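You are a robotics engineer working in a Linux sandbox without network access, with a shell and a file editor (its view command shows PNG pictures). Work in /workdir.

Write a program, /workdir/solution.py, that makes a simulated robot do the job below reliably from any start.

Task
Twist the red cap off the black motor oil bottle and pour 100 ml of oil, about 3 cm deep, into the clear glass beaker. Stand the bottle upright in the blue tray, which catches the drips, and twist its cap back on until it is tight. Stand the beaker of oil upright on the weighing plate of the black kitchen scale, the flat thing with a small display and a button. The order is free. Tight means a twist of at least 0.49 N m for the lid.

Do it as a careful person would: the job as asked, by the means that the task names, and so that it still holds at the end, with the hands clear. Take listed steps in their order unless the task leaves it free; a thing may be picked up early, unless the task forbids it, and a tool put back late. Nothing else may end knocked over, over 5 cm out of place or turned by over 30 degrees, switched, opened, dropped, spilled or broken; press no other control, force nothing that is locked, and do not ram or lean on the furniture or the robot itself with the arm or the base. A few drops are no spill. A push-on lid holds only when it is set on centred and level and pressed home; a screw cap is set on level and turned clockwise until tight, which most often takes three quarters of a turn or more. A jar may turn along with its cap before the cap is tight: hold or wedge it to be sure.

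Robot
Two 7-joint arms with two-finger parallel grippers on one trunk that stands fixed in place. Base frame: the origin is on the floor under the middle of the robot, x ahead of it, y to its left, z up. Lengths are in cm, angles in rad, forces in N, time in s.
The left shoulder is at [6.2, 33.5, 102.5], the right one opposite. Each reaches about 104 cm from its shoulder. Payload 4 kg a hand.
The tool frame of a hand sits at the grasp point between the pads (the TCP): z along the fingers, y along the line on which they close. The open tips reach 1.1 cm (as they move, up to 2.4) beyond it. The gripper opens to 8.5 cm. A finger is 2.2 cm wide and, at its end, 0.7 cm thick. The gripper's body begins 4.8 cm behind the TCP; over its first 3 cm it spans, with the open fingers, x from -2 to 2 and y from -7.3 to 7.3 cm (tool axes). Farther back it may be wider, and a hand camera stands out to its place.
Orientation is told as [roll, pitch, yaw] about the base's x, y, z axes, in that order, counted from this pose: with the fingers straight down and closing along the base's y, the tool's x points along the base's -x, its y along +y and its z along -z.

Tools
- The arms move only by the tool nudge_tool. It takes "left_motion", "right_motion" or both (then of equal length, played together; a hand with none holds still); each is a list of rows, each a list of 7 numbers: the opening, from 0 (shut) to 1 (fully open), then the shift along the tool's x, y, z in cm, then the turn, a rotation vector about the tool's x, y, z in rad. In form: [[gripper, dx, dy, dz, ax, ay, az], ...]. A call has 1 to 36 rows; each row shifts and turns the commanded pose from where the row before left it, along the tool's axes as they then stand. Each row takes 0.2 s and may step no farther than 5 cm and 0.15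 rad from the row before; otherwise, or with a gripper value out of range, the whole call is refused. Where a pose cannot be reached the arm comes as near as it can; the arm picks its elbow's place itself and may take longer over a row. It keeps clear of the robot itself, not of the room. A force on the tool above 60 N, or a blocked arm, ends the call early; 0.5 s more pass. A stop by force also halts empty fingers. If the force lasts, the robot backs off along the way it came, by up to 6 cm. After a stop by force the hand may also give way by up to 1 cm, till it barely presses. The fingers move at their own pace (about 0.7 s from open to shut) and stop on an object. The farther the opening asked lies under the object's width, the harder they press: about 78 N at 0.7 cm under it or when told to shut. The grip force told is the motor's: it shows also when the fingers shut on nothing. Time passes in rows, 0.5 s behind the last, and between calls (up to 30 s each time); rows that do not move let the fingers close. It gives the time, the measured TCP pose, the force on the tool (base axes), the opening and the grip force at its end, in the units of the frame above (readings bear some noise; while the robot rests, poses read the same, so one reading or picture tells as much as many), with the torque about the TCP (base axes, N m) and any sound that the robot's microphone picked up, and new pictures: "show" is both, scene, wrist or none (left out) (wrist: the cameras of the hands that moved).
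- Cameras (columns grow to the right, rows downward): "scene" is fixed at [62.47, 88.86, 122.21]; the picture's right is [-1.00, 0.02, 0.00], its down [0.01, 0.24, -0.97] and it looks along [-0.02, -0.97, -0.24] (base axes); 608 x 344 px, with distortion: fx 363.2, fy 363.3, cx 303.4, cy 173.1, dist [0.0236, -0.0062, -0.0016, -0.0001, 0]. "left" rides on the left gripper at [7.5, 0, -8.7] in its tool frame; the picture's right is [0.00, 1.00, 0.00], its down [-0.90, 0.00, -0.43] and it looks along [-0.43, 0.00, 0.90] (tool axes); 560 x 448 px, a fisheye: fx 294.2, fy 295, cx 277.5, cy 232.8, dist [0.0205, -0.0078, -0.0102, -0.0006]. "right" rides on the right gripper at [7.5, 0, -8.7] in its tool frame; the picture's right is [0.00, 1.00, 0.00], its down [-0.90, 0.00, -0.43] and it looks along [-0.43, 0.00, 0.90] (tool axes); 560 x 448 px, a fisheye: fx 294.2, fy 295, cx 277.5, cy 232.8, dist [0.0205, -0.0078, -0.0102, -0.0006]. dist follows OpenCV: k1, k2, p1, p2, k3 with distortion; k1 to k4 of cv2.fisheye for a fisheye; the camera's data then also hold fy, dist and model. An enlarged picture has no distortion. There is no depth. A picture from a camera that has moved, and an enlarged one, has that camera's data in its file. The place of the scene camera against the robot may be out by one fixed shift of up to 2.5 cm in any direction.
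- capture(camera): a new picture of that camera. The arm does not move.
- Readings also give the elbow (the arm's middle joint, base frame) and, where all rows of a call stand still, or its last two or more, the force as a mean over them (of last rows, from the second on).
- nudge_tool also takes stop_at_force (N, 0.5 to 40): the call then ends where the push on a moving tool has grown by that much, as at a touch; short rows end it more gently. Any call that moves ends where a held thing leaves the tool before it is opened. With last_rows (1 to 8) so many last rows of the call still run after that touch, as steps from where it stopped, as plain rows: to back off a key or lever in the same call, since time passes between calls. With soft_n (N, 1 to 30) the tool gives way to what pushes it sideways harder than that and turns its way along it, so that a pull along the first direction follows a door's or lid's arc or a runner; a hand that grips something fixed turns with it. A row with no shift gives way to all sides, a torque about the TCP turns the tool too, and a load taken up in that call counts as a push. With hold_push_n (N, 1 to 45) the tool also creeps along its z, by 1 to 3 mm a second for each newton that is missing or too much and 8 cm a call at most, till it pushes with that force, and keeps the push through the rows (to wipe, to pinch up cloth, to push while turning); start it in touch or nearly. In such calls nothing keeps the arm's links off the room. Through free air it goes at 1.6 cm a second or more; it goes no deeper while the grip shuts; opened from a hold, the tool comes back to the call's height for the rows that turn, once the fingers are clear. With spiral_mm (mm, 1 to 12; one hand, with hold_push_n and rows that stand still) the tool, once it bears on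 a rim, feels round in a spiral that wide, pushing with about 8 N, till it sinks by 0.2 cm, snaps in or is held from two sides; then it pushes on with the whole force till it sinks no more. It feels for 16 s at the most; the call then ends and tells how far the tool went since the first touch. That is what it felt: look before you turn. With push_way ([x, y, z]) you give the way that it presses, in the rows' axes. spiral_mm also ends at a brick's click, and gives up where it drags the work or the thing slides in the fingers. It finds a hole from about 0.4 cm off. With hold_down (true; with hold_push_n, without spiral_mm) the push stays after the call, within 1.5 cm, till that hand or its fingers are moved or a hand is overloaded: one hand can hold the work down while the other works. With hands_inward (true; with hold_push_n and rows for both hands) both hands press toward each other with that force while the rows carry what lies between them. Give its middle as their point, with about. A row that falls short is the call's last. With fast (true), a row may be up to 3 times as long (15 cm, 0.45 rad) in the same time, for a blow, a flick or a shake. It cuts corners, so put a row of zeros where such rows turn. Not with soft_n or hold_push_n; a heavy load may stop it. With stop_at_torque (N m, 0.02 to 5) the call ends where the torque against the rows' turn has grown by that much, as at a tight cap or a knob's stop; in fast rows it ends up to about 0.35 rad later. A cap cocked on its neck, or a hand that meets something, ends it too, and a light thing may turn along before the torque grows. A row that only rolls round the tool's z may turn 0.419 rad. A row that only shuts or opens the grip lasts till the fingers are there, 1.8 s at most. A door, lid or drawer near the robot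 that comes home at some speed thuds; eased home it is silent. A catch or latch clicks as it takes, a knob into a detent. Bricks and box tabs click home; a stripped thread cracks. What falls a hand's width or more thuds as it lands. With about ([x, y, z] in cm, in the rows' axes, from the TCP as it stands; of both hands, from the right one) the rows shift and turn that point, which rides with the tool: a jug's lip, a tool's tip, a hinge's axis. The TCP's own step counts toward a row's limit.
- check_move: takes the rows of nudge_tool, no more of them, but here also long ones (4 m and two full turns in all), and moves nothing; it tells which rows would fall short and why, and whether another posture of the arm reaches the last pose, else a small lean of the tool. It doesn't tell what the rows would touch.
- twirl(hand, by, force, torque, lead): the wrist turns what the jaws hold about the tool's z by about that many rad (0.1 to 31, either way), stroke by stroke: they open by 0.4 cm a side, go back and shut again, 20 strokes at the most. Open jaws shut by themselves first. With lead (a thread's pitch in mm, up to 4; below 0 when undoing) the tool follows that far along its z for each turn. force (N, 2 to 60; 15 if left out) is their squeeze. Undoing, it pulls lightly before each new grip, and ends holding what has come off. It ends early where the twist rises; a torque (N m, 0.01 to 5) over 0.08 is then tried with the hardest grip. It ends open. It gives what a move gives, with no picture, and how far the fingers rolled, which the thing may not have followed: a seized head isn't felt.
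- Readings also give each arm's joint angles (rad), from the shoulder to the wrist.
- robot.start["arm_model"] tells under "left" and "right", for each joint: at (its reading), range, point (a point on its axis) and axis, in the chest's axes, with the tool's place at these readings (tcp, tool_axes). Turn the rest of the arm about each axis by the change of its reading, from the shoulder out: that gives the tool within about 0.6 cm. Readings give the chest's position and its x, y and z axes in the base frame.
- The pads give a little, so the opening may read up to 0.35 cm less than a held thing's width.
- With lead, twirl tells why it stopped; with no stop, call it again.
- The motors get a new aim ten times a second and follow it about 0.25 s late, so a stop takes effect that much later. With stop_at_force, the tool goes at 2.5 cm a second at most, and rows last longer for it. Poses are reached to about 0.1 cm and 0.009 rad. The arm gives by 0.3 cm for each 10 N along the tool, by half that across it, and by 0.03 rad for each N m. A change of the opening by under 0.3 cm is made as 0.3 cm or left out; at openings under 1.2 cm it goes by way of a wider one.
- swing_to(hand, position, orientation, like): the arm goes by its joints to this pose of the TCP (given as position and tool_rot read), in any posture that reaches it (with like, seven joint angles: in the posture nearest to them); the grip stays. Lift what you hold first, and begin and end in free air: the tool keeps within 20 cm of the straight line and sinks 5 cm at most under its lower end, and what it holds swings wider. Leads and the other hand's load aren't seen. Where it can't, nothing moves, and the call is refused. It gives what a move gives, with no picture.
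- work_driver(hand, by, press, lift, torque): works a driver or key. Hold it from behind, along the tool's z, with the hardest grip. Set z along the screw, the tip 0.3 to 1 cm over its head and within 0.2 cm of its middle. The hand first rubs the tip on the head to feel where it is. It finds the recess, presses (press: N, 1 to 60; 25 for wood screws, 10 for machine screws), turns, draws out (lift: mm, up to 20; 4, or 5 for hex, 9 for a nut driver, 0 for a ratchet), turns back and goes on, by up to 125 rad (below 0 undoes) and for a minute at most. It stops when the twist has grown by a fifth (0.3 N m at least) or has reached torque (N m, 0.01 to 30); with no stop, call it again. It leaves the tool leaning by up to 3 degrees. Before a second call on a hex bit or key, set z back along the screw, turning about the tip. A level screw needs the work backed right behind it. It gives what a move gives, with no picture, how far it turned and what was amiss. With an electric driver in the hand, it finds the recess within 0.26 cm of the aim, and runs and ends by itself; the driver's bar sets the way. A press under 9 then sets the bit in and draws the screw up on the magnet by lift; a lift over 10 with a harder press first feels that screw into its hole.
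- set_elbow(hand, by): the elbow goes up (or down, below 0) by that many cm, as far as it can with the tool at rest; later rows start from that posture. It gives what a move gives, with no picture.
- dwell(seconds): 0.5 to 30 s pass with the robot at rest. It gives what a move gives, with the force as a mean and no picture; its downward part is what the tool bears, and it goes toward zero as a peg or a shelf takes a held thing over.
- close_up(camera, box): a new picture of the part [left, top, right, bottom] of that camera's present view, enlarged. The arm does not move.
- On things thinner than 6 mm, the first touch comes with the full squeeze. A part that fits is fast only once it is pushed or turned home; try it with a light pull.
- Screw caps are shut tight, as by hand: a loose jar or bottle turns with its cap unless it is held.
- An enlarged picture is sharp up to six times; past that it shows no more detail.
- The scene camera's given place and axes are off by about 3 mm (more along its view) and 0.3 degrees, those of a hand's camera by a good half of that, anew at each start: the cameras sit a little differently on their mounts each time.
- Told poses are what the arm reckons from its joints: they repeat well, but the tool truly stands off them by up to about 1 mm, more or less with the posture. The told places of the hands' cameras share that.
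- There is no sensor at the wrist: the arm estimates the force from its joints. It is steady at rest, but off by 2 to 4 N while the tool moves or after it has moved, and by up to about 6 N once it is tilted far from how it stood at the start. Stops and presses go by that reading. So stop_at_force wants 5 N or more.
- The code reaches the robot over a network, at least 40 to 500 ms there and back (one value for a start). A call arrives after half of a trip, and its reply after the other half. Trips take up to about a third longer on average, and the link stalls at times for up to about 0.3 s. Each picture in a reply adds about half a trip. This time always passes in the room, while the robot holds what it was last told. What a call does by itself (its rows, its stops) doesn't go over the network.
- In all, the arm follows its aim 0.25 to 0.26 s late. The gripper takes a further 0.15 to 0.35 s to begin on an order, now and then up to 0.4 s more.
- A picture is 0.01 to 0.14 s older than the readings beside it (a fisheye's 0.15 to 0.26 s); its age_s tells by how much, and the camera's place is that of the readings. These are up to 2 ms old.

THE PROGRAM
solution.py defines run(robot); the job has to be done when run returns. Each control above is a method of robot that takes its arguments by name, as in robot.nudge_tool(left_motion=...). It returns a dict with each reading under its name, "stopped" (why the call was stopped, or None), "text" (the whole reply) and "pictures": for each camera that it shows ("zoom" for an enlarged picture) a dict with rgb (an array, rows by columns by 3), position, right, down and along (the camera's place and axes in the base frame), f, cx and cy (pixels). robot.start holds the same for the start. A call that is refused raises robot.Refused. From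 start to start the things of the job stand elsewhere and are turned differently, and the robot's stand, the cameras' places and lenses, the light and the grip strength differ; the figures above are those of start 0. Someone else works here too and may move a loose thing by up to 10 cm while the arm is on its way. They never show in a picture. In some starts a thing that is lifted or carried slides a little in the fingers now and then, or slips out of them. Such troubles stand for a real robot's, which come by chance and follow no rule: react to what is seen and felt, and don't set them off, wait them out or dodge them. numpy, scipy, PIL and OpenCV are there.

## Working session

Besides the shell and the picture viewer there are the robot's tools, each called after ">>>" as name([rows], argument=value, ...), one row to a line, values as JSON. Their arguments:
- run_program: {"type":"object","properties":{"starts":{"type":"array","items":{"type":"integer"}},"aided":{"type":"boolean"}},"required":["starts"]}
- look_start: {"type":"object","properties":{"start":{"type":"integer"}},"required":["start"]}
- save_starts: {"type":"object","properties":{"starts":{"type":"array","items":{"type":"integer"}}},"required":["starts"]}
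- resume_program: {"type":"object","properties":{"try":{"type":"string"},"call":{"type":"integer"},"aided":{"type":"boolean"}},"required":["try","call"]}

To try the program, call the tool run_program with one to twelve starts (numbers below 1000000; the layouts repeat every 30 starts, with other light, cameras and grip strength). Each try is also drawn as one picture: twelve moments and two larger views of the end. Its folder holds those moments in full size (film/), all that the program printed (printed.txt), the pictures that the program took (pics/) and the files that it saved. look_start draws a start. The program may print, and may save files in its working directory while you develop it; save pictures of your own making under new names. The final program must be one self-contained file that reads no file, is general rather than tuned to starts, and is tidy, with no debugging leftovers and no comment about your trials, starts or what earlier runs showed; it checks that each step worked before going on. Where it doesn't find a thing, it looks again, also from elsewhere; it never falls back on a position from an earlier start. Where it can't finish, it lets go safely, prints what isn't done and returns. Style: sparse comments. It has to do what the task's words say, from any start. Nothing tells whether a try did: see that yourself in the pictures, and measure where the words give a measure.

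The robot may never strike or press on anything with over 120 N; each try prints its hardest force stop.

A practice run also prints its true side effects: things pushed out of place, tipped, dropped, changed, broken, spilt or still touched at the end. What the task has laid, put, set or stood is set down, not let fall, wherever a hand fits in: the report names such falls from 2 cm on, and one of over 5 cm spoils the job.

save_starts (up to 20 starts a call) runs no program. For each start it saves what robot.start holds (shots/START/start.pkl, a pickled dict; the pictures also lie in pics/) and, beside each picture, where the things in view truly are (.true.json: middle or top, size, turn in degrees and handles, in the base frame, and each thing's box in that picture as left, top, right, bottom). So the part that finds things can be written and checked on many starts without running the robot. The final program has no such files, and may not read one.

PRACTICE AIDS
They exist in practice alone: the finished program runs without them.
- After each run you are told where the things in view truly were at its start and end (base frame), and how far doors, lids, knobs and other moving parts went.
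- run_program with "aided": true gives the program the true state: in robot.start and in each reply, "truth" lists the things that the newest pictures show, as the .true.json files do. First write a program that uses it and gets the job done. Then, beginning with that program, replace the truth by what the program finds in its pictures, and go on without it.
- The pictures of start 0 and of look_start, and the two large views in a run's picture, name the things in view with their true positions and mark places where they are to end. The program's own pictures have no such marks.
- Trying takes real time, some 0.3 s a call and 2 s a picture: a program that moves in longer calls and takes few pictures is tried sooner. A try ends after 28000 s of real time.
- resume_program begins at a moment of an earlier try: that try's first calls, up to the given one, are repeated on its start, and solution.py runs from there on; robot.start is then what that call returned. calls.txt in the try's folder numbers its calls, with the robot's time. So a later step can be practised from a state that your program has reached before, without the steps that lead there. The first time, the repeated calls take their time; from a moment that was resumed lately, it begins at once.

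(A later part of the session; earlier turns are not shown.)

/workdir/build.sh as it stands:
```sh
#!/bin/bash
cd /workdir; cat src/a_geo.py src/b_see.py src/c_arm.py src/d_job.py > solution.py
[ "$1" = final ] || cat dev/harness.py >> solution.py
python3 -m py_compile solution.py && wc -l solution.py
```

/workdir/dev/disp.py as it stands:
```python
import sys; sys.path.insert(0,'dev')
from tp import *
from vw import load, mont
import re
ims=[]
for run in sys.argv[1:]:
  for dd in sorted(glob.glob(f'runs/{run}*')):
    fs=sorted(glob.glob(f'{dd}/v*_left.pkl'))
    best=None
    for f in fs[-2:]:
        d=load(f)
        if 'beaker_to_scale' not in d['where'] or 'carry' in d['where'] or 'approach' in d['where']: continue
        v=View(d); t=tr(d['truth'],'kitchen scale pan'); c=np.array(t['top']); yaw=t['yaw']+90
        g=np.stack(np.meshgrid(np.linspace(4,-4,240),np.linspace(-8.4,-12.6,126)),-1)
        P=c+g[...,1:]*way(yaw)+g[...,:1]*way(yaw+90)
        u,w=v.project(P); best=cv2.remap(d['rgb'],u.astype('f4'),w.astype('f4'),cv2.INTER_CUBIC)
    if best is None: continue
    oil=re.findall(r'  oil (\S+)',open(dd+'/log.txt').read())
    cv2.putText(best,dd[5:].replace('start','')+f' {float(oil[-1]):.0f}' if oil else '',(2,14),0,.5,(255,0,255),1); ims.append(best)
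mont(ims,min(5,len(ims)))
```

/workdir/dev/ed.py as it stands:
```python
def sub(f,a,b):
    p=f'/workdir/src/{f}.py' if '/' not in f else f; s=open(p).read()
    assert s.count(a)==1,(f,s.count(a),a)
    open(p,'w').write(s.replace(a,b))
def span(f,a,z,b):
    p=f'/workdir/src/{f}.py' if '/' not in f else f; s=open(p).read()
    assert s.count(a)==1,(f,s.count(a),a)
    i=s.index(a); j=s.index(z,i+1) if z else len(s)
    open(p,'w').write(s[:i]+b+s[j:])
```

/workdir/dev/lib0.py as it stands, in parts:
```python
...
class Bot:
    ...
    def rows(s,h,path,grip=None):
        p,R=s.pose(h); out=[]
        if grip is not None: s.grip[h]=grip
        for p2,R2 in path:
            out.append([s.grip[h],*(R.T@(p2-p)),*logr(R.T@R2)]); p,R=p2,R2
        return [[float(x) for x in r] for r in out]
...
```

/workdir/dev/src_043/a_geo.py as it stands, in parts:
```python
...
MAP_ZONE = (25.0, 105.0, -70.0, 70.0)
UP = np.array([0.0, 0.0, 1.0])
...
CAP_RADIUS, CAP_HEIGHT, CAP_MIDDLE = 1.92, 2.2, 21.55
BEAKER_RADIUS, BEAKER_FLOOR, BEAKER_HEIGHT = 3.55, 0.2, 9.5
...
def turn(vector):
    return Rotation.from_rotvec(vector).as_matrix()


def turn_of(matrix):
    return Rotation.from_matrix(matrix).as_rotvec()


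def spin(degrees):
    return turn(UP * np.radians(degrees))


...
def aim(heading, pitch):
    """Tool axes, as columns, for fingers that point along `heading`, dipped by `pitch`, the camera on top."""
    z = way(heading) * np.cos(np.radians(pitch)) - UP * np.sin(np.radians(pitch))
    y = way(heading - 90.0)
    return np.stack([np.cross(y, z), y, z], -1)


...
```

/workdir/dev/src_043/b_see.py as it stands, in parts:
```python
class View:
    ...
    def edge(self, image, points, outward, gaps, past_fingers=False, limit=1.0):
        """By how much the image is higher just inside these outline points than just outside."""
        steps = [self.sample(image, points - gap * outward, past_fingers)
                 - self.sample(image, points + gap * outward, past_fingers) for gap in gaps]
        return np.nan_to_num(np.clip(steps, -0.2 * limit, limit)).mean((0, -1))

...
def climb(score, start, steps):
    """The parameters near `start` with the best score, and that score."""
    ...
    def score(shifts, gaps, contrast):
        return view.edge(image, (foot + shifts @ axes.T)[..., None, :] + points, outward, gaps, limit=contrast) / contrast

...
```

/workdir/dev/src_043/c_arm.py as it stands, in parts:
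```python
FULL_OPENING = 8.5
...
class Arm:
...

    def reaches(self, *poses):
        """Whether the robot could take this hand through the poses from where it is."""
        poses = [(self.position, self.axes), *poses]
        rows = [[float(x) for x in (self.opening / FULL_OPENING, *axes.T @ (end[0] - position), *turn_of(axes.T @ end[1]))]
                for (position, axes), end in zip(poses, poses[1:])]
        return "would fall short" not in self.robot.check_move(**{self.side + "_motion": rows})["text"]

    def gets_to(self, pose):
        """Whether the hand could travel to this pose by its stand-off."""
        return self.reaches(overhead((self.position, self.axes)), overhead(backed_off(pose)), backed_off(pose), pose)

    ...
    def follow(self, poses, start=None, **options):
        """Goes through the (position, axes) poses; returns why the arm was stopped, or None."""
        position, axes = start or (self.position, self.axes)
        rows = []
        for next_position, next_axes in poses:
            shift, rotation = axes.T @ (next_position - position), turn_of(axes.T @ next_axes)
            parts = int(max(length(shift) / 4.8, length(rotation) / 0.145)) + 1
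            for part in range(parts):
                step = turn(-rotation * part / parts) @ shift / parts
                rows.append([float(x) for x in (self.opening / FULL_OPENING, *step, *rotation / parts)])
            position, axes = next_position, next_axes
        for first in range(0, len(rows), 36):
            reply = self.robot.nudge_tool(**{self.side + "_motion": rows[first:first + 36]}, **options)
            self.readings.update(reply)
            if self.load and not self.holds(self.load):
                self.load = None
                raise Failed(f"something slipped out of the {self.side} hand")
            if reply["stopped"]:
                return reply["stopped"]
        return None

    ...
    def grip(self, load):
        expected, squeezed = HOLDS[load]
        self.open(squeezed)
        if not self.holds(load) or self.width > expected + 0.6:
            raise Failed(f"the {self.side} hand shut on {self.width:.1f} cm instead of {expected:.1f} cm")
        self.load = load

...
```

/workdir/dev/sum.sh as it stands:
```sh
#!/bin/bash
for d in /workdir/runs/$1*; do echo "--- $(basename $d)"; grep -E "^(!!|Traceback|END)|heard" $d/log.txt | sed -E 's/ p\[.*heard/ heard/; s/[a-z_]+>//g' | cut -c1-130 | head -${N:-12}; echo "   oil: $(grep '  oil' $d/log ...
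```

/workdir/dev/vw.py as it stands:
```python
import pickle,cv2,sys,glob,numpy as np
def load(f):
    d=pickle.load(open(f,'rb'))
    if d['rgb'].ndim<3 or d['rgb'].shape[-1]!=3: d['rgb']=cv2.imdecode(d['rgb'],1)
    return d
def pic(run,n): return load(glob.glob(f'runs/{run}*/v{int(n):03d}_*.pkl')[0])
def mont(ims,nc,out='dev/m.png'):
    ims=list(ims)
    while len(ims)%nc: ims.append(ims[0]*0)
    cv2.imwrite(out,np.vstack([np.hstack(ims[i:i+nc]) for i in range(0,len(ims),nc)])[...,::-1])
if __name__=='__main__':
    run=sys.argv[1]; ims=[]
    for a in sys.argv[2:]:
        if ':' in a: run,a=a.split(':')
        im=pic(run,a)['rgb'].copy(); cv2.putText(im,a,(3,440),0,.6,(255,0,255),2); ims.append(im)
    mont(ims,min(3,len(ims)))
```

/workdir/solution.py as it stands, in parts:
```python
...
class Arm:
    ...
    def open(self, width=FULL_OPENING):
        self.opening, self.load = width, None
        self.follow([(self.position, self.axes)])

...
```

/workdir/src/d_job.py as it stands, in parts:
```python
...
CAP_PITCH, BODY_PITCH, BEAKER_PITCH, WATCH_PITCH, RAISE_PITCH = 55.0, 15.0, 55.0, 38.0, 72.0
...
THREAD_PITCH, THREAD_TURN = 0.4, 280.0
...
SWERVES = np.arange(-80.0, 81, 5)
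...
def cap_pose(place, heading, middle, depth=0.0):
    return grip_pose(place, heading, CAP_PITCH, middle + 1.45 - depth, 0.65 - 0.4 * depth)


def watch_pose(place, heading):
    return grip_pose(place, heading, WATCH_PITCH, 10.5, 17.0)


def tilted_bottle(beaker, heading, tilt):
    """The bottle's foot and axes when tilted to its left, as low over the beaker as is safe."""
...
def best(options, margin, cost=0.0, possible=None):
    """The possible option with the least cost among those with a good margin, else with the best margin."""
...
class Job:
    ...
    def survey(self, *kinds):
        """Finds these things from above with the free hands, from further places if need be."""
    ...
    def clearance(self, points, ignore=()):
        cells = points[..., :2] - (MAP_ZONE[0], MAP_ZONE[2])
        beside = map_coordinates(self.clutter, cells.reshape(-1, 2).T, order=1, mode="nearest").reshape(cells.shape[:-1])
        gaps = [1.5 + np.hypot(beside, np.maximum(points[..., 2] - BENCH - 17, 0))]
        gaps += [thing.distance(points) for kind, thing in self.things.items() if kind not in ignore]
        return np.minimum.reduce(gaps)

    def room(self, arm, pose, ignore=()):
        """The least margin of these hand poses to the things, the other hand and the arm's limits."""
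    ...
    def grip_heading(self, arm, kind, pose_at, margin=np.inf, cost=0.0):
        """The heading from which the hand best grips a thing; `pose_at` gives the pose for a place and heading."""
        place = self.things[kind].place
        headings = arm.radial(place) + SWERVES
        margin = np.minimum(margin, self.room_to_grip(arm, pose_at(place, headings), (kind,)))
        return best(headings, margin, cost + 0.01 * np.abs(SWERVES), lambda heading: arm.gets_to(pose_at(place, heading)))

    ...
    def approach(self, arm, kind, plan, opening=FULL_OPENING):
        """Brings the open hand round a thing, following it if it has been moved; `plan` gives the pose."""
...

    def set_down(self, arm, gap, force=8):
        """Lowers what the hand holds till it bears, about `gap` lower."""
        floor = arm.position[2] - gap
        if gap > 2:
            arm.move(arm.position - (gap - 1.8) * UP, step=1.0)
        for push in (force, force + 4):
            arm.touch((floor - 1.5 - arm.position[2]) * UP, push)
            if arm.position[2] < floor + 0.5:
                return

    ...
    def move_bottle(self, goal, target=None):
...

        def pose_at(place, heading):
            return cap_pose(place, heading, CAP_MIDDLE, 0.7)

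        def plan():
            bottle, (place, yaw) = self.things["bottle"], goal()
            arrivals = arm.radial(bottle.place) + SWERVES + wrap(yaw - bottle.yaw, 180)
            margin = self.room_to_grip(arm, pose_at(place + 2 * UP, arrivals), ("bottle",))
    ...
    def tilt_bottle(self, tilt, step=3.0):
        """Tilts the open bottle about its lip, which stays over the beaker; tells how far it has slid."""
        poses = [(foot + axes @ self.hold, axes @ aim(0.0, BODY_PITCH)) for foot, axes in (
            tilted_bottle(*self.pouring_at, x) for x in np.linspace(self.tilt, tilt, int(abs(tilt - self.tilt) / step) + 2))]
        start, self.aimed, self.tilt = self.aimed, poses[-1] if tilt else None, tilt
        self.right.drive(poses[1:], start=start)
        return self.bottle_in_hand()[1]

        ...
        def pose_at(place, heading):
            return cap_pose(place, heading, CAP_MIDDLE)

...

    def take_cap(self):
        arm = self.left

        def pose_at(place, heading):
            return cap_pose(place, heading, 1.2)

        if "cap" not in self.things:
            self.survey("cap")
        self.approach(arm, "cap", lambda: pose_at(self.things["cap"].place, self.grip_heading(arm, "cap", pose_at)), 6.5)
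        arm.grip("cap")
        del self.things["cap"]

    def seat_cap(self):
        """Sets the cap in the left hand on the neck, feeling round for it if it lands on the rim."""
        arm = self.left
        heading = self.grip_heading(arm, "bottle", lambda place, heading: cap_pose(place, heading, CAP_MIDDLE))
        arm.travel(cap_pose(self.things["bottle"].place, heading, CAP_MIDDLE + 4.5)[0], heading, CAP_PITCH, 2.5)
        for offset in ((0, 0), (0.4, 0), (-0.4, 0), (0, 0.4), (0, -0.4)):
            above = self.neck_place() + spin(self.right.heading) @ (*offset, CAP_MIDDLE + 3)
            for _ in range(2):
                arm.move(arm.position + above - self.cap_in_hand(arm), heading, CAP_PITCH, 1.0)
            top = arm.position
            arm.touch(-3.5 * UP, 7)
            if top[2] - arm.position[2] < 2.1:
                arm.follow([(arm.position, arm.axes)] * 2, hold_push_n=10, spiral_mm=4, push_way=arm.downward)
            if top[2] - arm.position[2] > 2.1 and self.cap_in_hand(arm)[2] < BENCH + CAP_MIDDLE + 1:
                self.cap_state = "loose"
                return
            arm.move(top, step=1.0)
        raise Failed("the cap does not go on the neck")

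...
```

```bash
cd /workdir && rm -f dev/resume.json && ./build.sh final && awk 'length>120{print FILENAME": "FNR": "length": "$0}' src/*.py; python3 -m pyflakes solution.py 2>&1 | head; python3 - <<'E'
import ast,re,collections
s=open('/workdir/solution.py').read()
t=ast.parse(s)
names=set()
for n in ast.walk(t):
    if isinstance(n,(ast.FunctionDef,ast.ClassDef)): names.add(n.name)
    if isinstance(n,ast.Name): names.add(n.id)
    if isinstance(n,ast.Attribute) and isinstance(n.ctx,ast.Store): names.add(n.attr)
    if isinstance(n,ast.alias): names.add(n.asname or n.name)
    if isinstance(n,ast.arg): names.add(n.arg)
print([x for x in sorted(names) if len(re.findall(r'\b'+re.escape(x)+r'\b',s))<2])
# unused locals
for f in ast.walk(t):
    if isinstance(f,ast.FunctionDef):
        st={n.id for n in ast.walk(f) if isinstance(n,ast.Name) and isinstance(n.ctx,ast.Store)}|{a.arg for a in f.args.args}
        ld={n.id for n in ast.walk(f) if isinstance(n,ast.Name) and isinstance(n.ctx,ast.Load)}
        u=st-ld-{'_','self'}
        if u: print(f.name,u)
E
grep -n "#" solution.py
```

```text
1482 solution.py
src/b_see.py: 277: 122:         return view.edge(image, (foot + shifts @ axes.T)[..., None, :] + points, outward, gaps, limit=contrast) / contrast
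src/b_see.py: 284: 125:             return foot + axes @ climb(lambda x: score(x, (0.02, 0.04), 1.0), shifts[scores.argmax()], (0.15, 0.04, 0.06))[0]
src/c_arm.py: 92: 123:         rows = [[float(x) for x in (self.opening / FULL_OPENING, *axes.T @ (end[0] - position), *turn_of(axes.T @ end[1]))]
src/d_job.py: 47: 121:     floor = np.clip(BEAKER_HEIGHT + 1.3 + 6 * (ahead + BEAKER_RADIUS + 0.8), min(1 + tilt / 4, 3.0), BEAKER_HEIGHT + 1.3)
src/d_job.py: 150: 121:         beside = map_coordinates(self.clutter, cells.reshape(-1, 2).T, order=1, mode="nearest").reshape(cells.shape[:-1])
src/d_job.py: 174: 122:         return best(headings, margin, cost + 0.01 * np.abs(SWERVES), lambda heading: arm.gets_to(pose_at(place, heading)))
src/d_job.py: 478: 125:             tilted_bottle(*self.pouring_at, x) for x in np.linspace(self.tilt, tilt, int(abs(tilt - self.tilt) / step) + 2))]
src/d_job.py: 498: 123:         poses = [(middle + spin(angle) @ (arm.position - middle) + UP * THREAD_PITCH * angle / 360, spin(angle) @ arm.axes)
src/d_job.py: 607: 125:             side = best(headings, self.room(self.left, watch_pose(beaker, headings)), 0.01 * np.abs(headings - heading + 85),
src/d_job.py: 625: 121:         self.approach(arm, "cap", lambda: pose_at(self.things["cap"].place, self.grip_heading(arm, "cap", pose_at)), 6.5)
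src/d_job.py: 813: 125:         self.approach(arm, "beaker", lambda: pose_at(self.things["beaker"].place, self.grip_heading(arm, "beaker", pose_at)))
python3.13: No module named pyflakes
['dict', 'isinstance', 'str']
22:# the neck's outline as the hand that holds the bottle sees it: depth, half width, height
30:OIL_SHOWN = 3.15  # the radius within the meniscus
31:PLATE, BUTTON = np.array([1.8, 0.0, 0.0]), np.array([-8.6, -5.5, 0.0])  # in the scale's axes
33:# half length, half width, corner radius, height
390:            # from near by the rim also shows, as a light line, before something black
462:# the width of each hold, and the opening that is asked for it; "bottle" is held by its cap
465:# balls that enclose the open hand: x, y, z in the tool frame, and radius
639:RIPPLE_ML = 4.0  # by this much the level reads high while oil runs in
650:SLIDES = {"bottle": 0.75, "beaker": 1.1}  # beyond these a load is gripped afresh
653:# balls that enclose what is carried: x, y, z from its foot, and radius
714:    # Looking
783:    # Planning
887:        # legs are short over the scale's edge, where a load that has sunk would push it
892:    # Handling
1041:        # it turns about the lower edge of its foot, which is drawn away from what it fell off
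1339:    # The steps of the job
```

```bash
cd /workdir && python3 - <<'E'
import sys; sys.path.insert(0,'dev')
from ed import *
sub('b_see','''        return view.edge(image, (foot + shifts @ axes.T)[..., None, :] + points, outward, gaps, limit=contrast) / contrast
''','''        outlines = (foot + shifts @ axes.T)[..., None, :] + points
        return view.edge(image, outlines, outward, gaps, limit=contrast) / contrast
''')
sub('b_see','''            return foot + axes @ climb(lambda x: score(x, (0.02, 0.04), 1.0), shifts[scores.argmax()], (0.15, 0.04, 0.06))[0]
''','''            shift, _ = climb(lambda x: score(x, (0.02, 0.04), 1.0), shifts[scores.argmax()], (0.15, 0.04, 0.06))
            return foot + axes @ shift
''')
sub('c_arm','''        rows = [[float(x) for x in (self.opening / FULL_OPENING, *axes.T @ (end[0] - position), *turn_of(axes.T @ end[1]))]
                for (position, axes), end in zip(poses, poses[1:])]
''','''        rows = [self.row(axes.T @ (end[0] - position), turn_of(axes.T @ end[1]))
                for (position, axes), end in zip(poses, poses[1:])]
''')
sub('c_arm','''    def reaches(self, *poses):
''','''    def row(self, shift, rotation):
        return [float(x) for x in (self.opening / FULL_OPENING, *shift, *rotation)]

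    def reaches(self, *poses):
''')
sub('c_arm','''            for part in range(parts):
                step = turn(-rotation * part / parts) @ shift / parts
                rows.append([float(x) for x in (self.opening / FULL_OPENING, *step, *rotation / parts)])
''','''            for part in range(parts):
                rows.append(self.row(turn(-rotation * part / parts) @ shift / parts, rotation / parts))
''')
sub('d_job','''    floor = np.clip(BEAKER_HEIGHT + 1.3 + 6 * (ahead + BEAKER_RADIUS + 0.8), min(1 + tilt / 4, 3.0), BEAKER_HEIGHT + 1.3)
''','''    over_rim = BEAKER_HEIGHT + 1.3
    floor = np.clip(over_rim + 6 * (ahead + BEAKER_RADIUS + 0.8), min(1 + tilt / 4, 3.0), over_rim)
''')
sub('d_job','''        cells = points[..., :2] - (MAP_ZONE[0], MAP_ZONE[2])
        beside = map_coordinates(self.clutter, cells.reshape(-1, 2).T, order=1, mode="nearest").reshape(cells.shape[:-1])
''','''        cells = points[..., :2].reshape(-1, 2) - (MAP_ZONE[0], MAP_ZONE[2])
        beside = map_coordinates(self.clutter, cells.T, order=1, mode="nearest").reshape(points.shape[:-1])
''')
sub('d_job','''        return best(headings, margin, cost + 0.01 * np.abs(SWERVES), lambda heading: arm.gets_to(pose_at(place, heading)))
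''','''        cost = cost + 0.01 * np.abs(SWERVES)
        return best(headings, margin, cost, lambda heading: arm.gets_to(pose_at(place, heading)))
''')
sub('d_job','''        poses = [(foot + axes @ self.hold, axes @ aim(0.0, BODY_PITCH)) for foot, axes in (
            tilted_bottle(*self.pouring_at, x) for x in np.linspace(self.tilt, tilt, int(abs(tilt - self.tilt) / step) + 2))]
''','''        tilts = np.linspace(self.tilt, tilt, int(abs(tilt - self.tilt) / step) + 2)
        stages = [tilted_bottle(*self.pouring_at, x) for x in tilts]
        poses = [(foot + axes @ self.hold, axes @ aim(0.0, BODY_PITCH)) for foot, axes in stages]
''')
sub('d_job','''        poses = [(middle + spin(angle) @ (arm.position - middle) + UP * THREAD_PITCH * angle / 360, spin(angle) @ arm.axes)
''','''        spoke = arm.position - middle
        poses = [(middle + spin(angle) @ spoke + UP * THREAD_PITCH * angle / 360, spin(angle) @ arm.axes)
''')
sub('d_job','''            side = best(headings, self.room(self.left, watch_pose(beaker, headings)), 0.01 * np.abs(headings - heading + 85),
                        lambda side: self.left.gets_to(watch_pose(beaker, side)))
''','''            margin, cost = self.room(self.left, watch_pose(beaker, headings)), 0.01 * np.abs(headings - heading + 85)
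            side = best(headings, margin, cost, lambda side: self.left.gets_to(watch_pose(beaker, side)))
''')
sub('d_job','''    def set_down(self, arm, gap, force=8):
''','''    def reach_for(self, arm, kind, pose_at, opening=FULL_OPENING):
        """Approaches a thing from the side that suits the hand best."""
        def plan():
            return pose_at(self.things[kind].place, self.grip_heading(arm, kind, pose_at))

        self.approach(arm, kind, plan, opening)

    def set_down(self, arm, gap, force=8):
''')
sub('d_job','''        def pose_at(place, heading):
            return cap_pose(place, heading, CAP_MIDDLE)

        self.approach(self.left, "bottle", lambda: pose_at(
            self.things["bottle"].place, self.grip_heading(self.left, "bottle", pose_at)), 6.5)
''','''        self.reach_for(self.left, "bottle", lambda place, heading: cap_pose(place, heading, CAP_MIDDLE), 6.5)
''')
span('d_job','''    def take_cap(self):''','''    def seat_cap(self):''','''    def take_cap(self):
        if "cap" not in self.things:
            self.survey("cap")
        self.reach_for(self.left, "cap", lambda place, heading: cap_pose(place, heading, 1.2), 6.5)
        self.left.grip("cap")
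        del self.things["cap"]

''')
sub('d_job','''        self.approach(arm, "beaker", lambda: pose_at(self.things["beaker"].place, self.grip_heading(arm, "beaker", pose_at)))
''','''        self.reach_for(arm, "beaker", pose_at)
''')
E
./build.sh; awk 'length>120{print FILENAME": "FNR": "length": "$0}' src/*.py
```

```text
1656 solution.py
```

>>> run_program(starts=[101,102,103,104,105,106,107,108,109], aided=true)

```text
start 101: the program ran to its end; ended at 521 s after 322 calls; force stops 0; side effects: none; picture: runs/048_start101/film.png
truly, at the start (base frame, cm): motor oil bottle middle [50.4, -5.7, 96.1], turned -96.0 degrees; lab beaker middle [48.9, 23.3, 89.7], turned -93.0 degrees; bolt tray top [62.1, -41.8, 85.2], turned 150.0 degrees; kitchen scale pan top [67.5, 29.0, 86.8], turned -90.0 degrees; lid middle [50.4, -5.7, 106.5], turned -96.0 degrees
truly, at the end (base frame, cm): motor oil bottle middle [62.2, -41.8, 96.5], turned 149.0 degrees; lab beaker middle [67.5, 29.3, 91.5], turned -58.0 degrees; bolt tray top [62.1, -41.8, 85.2], turned 150.0 degrees; kitchen scale pan top [67.5, 29.0, 86.8], turned -90.0 degrees; lid middle [62.2, -41.8, 106.9], turned 146.0 degrees
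truly, parts that move: kitchen scale tare button slides from 0 (shut) to 2 (open) mm: -0 at the start, -0 to -0 on the way, -0 at the end; vice jaw slides from 0 (shut) to 80 (open) mm: 0 at the start, 0 to 0 on the way, 0 at the end; vice screw bar turns from 0 (shut) to 200 (open) degrees: 0 at the start, 0 to 0 on the way, 0 at the end

start 102: the program ran to its end; ended at 449 s after 347 calls; force stops 0; side effects: none; picture: runs/048_start102/film.png
truly, at the start (base frame, cm): motor oil bottle middle [61.9, -14.1, 96.1], turned -25.0 degrees; lab beaker middle [66.0, 11.6, 89.7], turned 23.0 degrees; bolt tray top [53.7, -32.9, 85.2], turned -66.0 degrees; kitchen scale pan top [73.8, 29.0, 86.8], turned -90.0 degrees; lid middle [61.9, -14.1, 106.5], turned -25.0 degrees; kitchen scale tare button middle [63.4, 23.5, 86.9], slid to -0.0 (shut 0.0, open 0.2)
truly, at the end (base frame, cm): motor oil bottle middle [53.6, -33.3, 96.5], turned 115.0 degrees; lab beaker middle [73.9, 29.0, 91.5], turned 40.0 degrees; bolt tray top [53.7, -32.9, 85.2], turned -66.0 degrees; kitchen scale pan top [73.8, 29.0, 86.8], turned -90.0 degrees; lid middle [53.6, -33.2, 106.9], turned 87.0 degrees
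truly, parts that move: kitchen scale tare button slides from 0 (shut) to 2 (open) mm: -0 at the start, -0 to -0 on the way, -0 at the end; vice jaw slides from 0 (shut) to 80 (open) mm: 0 at the start, 0 to 0 on the way, 0 at the end; vice screw bar turns from 0 (shut) to 200 (open) degrees: 0 at the start, 0 to 0 on the way, 0 at the end

start 103: the program ran to its end; ended at 474 s after 335 calls; force stops 0; side effects: none; picture: runs/048_start103/film.png
truly, at the start (base frame, cm): motor oil bottle middle [66.2, -12.6, 96.1], turned -13.0 degrees; lab beaker middle [65.4, 2.6, 89.7], turned -92.0 degrees; bolt tray top [55.7, -43.1, 85.2], turned 144.0 degrees; kitchen scale pan top [64.6, 29.0, 86.8], turned -90.0 degrees; lid middle [66.2, -12.6, 106.5], turned -14.0 degrees; kitchen scale tare button middle [54.2, 23.5, 86.9], slid to -0.0 (shut 0.0, open 0.2)
truly, at the end (base frame, cm): motor oil bottle middle [55.8, -42.6, 96.5], turned 146.0 degrees; lab beaker middle [64.2, 29.2, 91.5], turned -69.0 degrees; bolt tray top [55.7, -43.1, 85.2], turned 144.0 degrees; kitchen scale pan top [64.6, 29.0, 86.8], turned -90.0 degrees; lid middle [55.7, -42.6, 106.9], turned 113.0 degrees
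truly, parts that move: kitchen scale tare button slides from 0 (shut) to 2 (open) mm: -0 at the start, -0 to -0 on the way, -0 at the end; vice jaw slides from 0 (shut) to 80 (open) mm: 0 at the start, 0 to 0 on the way, 0 at the end; vice screw bar turns from 0 (shut) to 200 (open) degrees: 0 at the start, 0 to 0 on the way, 0 at the end

start 104: the program ran to its end; ended at 453 s after 347 calls; force stops 0; side effects: none; picture: runs/048_start104/film.png
truly, at the start (base frame, cm): motor oil bottle middle [66.0, -18.2, 96.1], turned 175.0 degrees; lab beaker middle [48.5, 13.2, 89.7], turned 27.0 degrees; bolt tray top [52.4, -45.5, 85.2], turned 91.0 degrees; kitchen scale pan top [71.8, 29.0, 86.8], turned -90.0 degrees; blue bolt tray middle [52.4, -45.5, 87.0], turned 91.0 degrees
truly, at the end (base frame, cm): motor oil bottle middle [52.2, -45.6, 96.5], turned -88.0 degrees; lab beaker middle [71.7, 29.2, 91.5], turned 48.0 degrees; bolt tray top [52.4, -45.5, 85.2], turned 91.0 degrees; kitchen scale pan top [71.8, 29.0, 86.8], turned -90.0 degrees; lid middle [52.2, -45.6, 106.9], turned -42.0 degrees
truly, parts that move: kitchen scale tare button slides from 0 (shut) to 2 (open) mm: -0 at the start, -0 to -0 on the way, -0 at the end; vice jaw slides from 0 (shut) to 80 (open) mm: 0 at the start, 0 to 0 on the way, 0 at the end; vice screw bar turns from 0 (shut) to 200 (open) degrees: 0 at the start, 0 to 0 on the way, 0 at the end

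start 105: the program ran to its end; ended at 414 s after 340 calls; force stops 0; side effects: none; picture: runs/048_start105/film.png
truly, at the start (base frame, cm): motor oil bottle middle [62.9, -10.8, 96.1], turned 101.0 degrees; lab beaker middle [63.3, 9.2, 89.7], turned 70.0 degrees; bolt tray top [56.7, -40.3, 85.2], turned -83.0 degrees; kitchen scale pan top [76.8, 24.0, 86.8], turned -90.0 degrees; lid middle [62.9, -10.8, 106.5], turned 101.0 degrees; kitchen scale tare button middle [66.4, 18.5, 86.9], slid to -0.0 (shut 0.0, open 0.2)
truly, at the end (base frame, cm): motor oil bottle middle [56.8, -40.2, 96.5], turned 102.0 degrees; lab beaker middle [76.4, 24.0, 91.5], turned 85.0 degrees; kitchen scale pan top [76.8, 24.0, 86.8], turned -90.0 degrees; lid middle [56.8, -40.2, 106.9], turned 89.0 degrees
truly, parts that move: kitchen scale tare button slides from 0 (shut) to 2 (open) mm: -0 at the start, -0 to -0 on the way, -0 at the end; vice jaw slides from 0 (shut) to 80 (open) mm: 0 at the start, 0 to 0 on the way, 0 at the end; vice screw bar turns from 0 (shut) to 200 (open) degrees: 0 at the start, 0 to 0 on the way, 0 at the end

start 106: the program ran to its end; ended at 411 s after 367 calls; force stops 0; side effects: none; picture: runs/048_start106/film.png
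truly, at the start (base frame, cm): motor oil bottle middle [68.7, -5.6, 96.1], turned 112.0 degrees; lab beaker middle [65.1, 9.0, 89.7], turned 146.0 degrees; bolt tray top [56.5, -40.9, 85.2], turned 138.0 degrees; kitchen scale pan top [69.1, 29.0, 86.8], turned -90.0 degrees; lid middle [68.7, -5.6, 106.5], turned 112.0 degrees; kitchen scale tare button middle [58.7, 23.5, 86.9], slid to -0.0 (shut 0.0, open 0.2)
truly, at the end (base frame, cm): motor oil bottle middle [56.4, -40.9, 96.5], turned 140.0 degrees; lab beaker middle [68.9, 29.0, 91.5], turned 164.0 degrees; bolt tray top [56.5, -40.9, 85.2], turned 138.0 degrees; kitchen scale pan top [69.1, 29.0, 86.8], turned -90.0 degrees; lid middle [56.4, -40.9, 106.9], turned 146.0 degrees
truly, parts that move: kitchen scale tare button slides from 0 (shut) to 2 (open) mm: -0 at the start, -0 to -0 on the way, -0 at the end; vice jaw slides from 0 (shut) to 80 (open) mm: 0 at the start, 0 to 0 on the way, 0 at the end; vice screw bar turns from 0 (shut) to 200 (open) degrees: 0 at the start, 0 to 0 on the way, 0 at the end

start 107: the program ran to its end; ended at 429 s after 336 calls; force stops 0; side effects: none; picture: runs/048_start107/film.png
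truly, at the start (base frame, cm): motor oil bottle middle [56.4, 1.8, 96.1], turned -20.0 degrees; lab beaker middle [62.7, 12.6, 89.7], turned 8.0 degrees; bolt tray top [53.5, -36.5, 85.2], turned 78.0 degrees; kitchen scale pan top [73.7, 34.0, 86.8], turned -90.0 degrees; lid middle [56.4, 1.8, 106.5], turned -20.0 degrees; kitchen scale tare button middle [63.3, 28.5, 86.9], slid to -0.0 (shut 0.0, open 0.2)
truly, at the end (base frame, cm): motor oil bottle middle [53.5, -36.2, 96.5], turned 79.0 degrees; lab beaker middle [73.6, 34.3, 91.5], turned 30.0 degrees; kitchen scale pan top [73.7, 34.0, 86.8], turned -90.0 degrees; lid middle [53.5, -36.2, 106.9], turned 56.0 degrees
truly, parts that move: kitchen scale tare button slides from 0 (shut) to 2 (open) mm: -0 at the start, -0 to -0 on the way, -0 at the end; vice jaw slides from 0 (shut) to 80 (open) mm: 0 at the start, 0 to 0 on the way, 0 at the end; vice screw bar turns from 0 (shut) to 200 (open) degrees: 0 at the start, 0 to 0 on the way, 0 at the end

start 108: the program ran to its end; ended at 474 s after 324 calls; force stops 0; side effects: none; picture: runs/048_start108/film.png
truly, at the start (base frame, cm): motor oil bottle middle [69.4, -1.5, 96.1], turned -156.0 degrees; lab beaker middle [55.8, 14.3, 89.7], turned 34.0 degrees; bolt tray top [58.6, -23.5, 85.2], turned 59.0 degrees; kitchen scale pan top [65.5, 34.0, 86.8], turned -90.0 degrees; lid middle [69.4, -1.5, 106.5], turned -156.0 degrees; blue bolt tray middle [58.6, -23.5, 87.0], turned 59.0 degrees
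truly, at the end (base frame, cm): motor oil bottle middle [59.3, -23.7, 96.5], turned -121.0 degrees; lab beaker middle [65.5, 34.1, 91.5], turned 55.0 degrees; bolt tray top [58.6, -23.5, 85.2], turned 59.0 degrees; kitchen scale pan top [65.5, 34.0, 86.8], turned -90.0 degrees; lid middle [59.3, -23.7, 106.9], turned -115.0 degrees
truly, parts that move: kitchen scale tare button slides from 0 (shut) to 2 (open) mm: -0 at the start, -0 to -0 on the way, -0 at the end; vice jaw slides from 0 (shut) to 80 (open) mm: 0 at the start, 0 to 0 on the way, 0 at the end; vice screw bar turns from 0 (shut) to 200 (open) degrees: 0 at the start, 0 to 0 on the way, 0 at the end

start 109: the program ran to its end; ended at 431 s after 332 calls; force stops 0; side effects: none; picture: runs/048_start109/film.png
truly, at the start (base frame, cm): motor oil bottle middle [57.1, -0.7, 96.1], turned -27.0 degrees; lab beaker middle [59.8, 16.7, 89.7], turned 132.0 degrees; bolt tray top [68.8, -46.6, 85.2], turned 106.0 degrees; kitchen scale pan top [81.8, 31.1, 86.8], turned -90.0 degrees; lid middle [57.1, -0.7, 106.5], turned -27.0 degrees
truly, at the end (base frame, cm): motor oil bottle middle [68.6, -46.3, 96.5], turned -75.0 degrees; lab beaker middle [82.2, 31.3, 91.5], turned 147.0 degrees; bolt tray top [68.8, -46.6, 85.2], turned 106.0 degrees; kitchen scale pan top [81.8, 31.1, 86.8], turned -90.0 degrees; lid middle [68.6, -46.3, 106.9], turned -81.0 degrees
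truly, parts that move: kitchen scale tare button slides from 0 (shut) to 2 (open) mm: -0 at the start, -0 to -0 on the way, -0 at the end; vice jaw slides from 0 (shut) to 80 (open) mm: 0 at the start, 0 to 0 on the way, 0 at the end; vice screw bar turns from 0 (shut) to 200 (open) degrees: 0 at the start, 0 to 0 on the way, 0 at the end
```

```bash
cd /workdir && N=10 dev/sum.sh 048; for d in runs/048*; do echo $d $(grep "screw_on [0-9-]" $d/log.txt | grep -v '^#' | tr '\n' ' '); done; grep -E "screw_on>stroke|stroke n" runs/048_start104/log.txt | sed -E 's/ q\[[^]]*\]//; s/[a-z_]+>//g' | cut -c1-230 | tail -7; python3 dev/disp.py 048
```

```text
--- 048_start101
END
   oil: 16 29 36 52 68 76 82 90 91 98 101 97 
--- 048_start102
END
   oil: 9 29 33 36 39 49 61 70 74 77 79 84 90 95 95 98 98 103 102 
--- 048_start103
END
   oil: 25 40 42 47 56 71 77 80 85 90 95 98 102 98 
--- 048_start104
END
   oil: 36 54 55 55 59 68 77 84 86 88 90 92 94 98 103 101 
--- 048_start105
END
   oil: 35 51 53 54 56 65 77 83 83 83 84 86 88 95 103 100 
--- 048_start106
END
   oil: 14 21 24 25 33 40 49 56 56 58 67 80 86 83 84 84 83 84 89 91 93 93 95 98 103 100 
--- 048_start107
END
   oil: 37 51 53 54 61 74 83 84 86 87 91 93 96 102 100 
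--- 048_start108
END
   oil: 20 33 40 51 60 73 84 90 92 94 97 100 106 105 
--- 048_start109
END
   oil: 28 40 42 46 52 59 72 79 79 81 83 86 90 91 94 100 98 
runs/048_start101 screw_on 269.41479650066526
runs/048_start102 screw_on 272.84545649411086
runs/048_start103 screw_on 273.3317465946827
runs/048_start104 screw_on 273.40543713467724
runs/048_start105 screw_on 272.82375356300327
runs/048_start106 screw_on 273.27231728886295
runs/048_start107 screw_on 272.99463233681183
runs/048_start108 screw_on 273.33397257580816
runs/048_start109 screw_on 274.95897812309454
#243 check reaches every row is in reach
#244 check reaches every row is in reach
#251 t=300.0 L stroke n17 p[ 61.44   8.71 108.17] w3.93/67 F[ 2. -1.  7.] T[ 0.   -0.11  0.1 ]
#257 t=312.9 L stroke n17 p[ 61.51   8.56 108.18] w3.93/67 F[-1.  4.  6.] T[ 0.05 -0.24  0.1 ]
#263 t=325.9 L stroke n17 p[ 61.54   8.68 107.9 ] w3.97/69 F[ 0. -0.  7.] T[-0.07 -0.2   0.14]
#269 t=337.3 L stroke n17 p[ 60.83   8.62 107.99] w3.97/67 F[-2. -2. -0.] T[ 0.28 -0.22 -0.17] STOP stopped in row 6 (left hand): the torque grew by the amount asked; the commanded pose is now the measured one
#275 t=344.6 L stroke n17 p[ 60.77   8.43 108.03] w3.97/67 F[-3. -1.  2.] T[ 0.09 -0.42  0.19] STOP stopped in row 3 (left hand): the torque grew by the amount asked; the commanded pose is now the measured one
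```

View /workdir/dev/m.png

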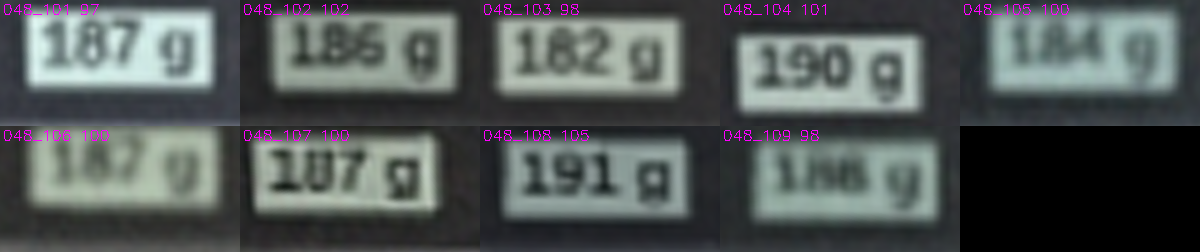

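```bash
cd /workdir && cp -r src dev/src_048 && ./build.sh final && grep -nE "open\(|print\(|truth|pickle|import" solution.py | grep -vE "\.open\(|def open" ; cat dev/disp.py; ls runs/048_start101 | head -8; ls runs/048_start101/pics | tail -4
```

```text
1488 solution.py
6:import itertools
7:from contextlib import suppress
8:from dataclasses import dataclass, replace
10:import cv2
11:import numpy as np
12:from scipy.ndimage import gaussian_filter, map_coordinates
13:from scipy.optimize import minimize
14:from scipy.spatial.transform import Rotation
1477:        print(f"Nothing is done: {trouble}.")
1488:            print(f"Not done: {purpose} ({trouble}).")
import sys; sys.path.insert(0,'dev')
from tp import *
from vw import load, mont
import re
ims=[]
for run in sys.argv[1:]:
  for dd in sorted(glob.glob(f'runs/{run}*')):
    fs=sorted(glob.glob(f'{dd}/v*_left.pkl'))
    best=None
    for f in fs[-2:]:
        d=load(f)
        if 'beaker_to_scale' not in d['where'] or 'carry' in d['where'] or 'approach' in d['where']: continue
        v=View(d); t=tr(d['truth'],'kitchen scale pan'); c=np.array(t['top']); yaw=t['yaw']+90
        g=np.stack(np.meshgrid(np.linspace(4,-4,240),np.linspace(-8.4,-12.6,126)),-1)
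        P=c+g[...,1:]*way(yaw)+g[...,:1]*way(yaw+90)
        u,w=v.project(P); best=cv2.remap(d['rgb'],u.astype('f4'),w.astype('f4'),cv2.INTER_CUBIC)
    if best is None: continue
    oil=re.findall(r'  oil (\S+)',open(dd+'/log.txt').read())
    cv2.putText(best,dd[5:].replace('start','')+f' {float(oil[-1]):.0f}' if oil else '',(2,14),0,.5,(255,0,255),1); ims.append(best)
mont(ims,min(5,len(ims)))
calls.txt
film
film.png
log.txt
pics
printed.txt
solution.py
state_beaker_to_scale.pkl
359_left.json
359_left.png
360_right.json
360_right.png
```

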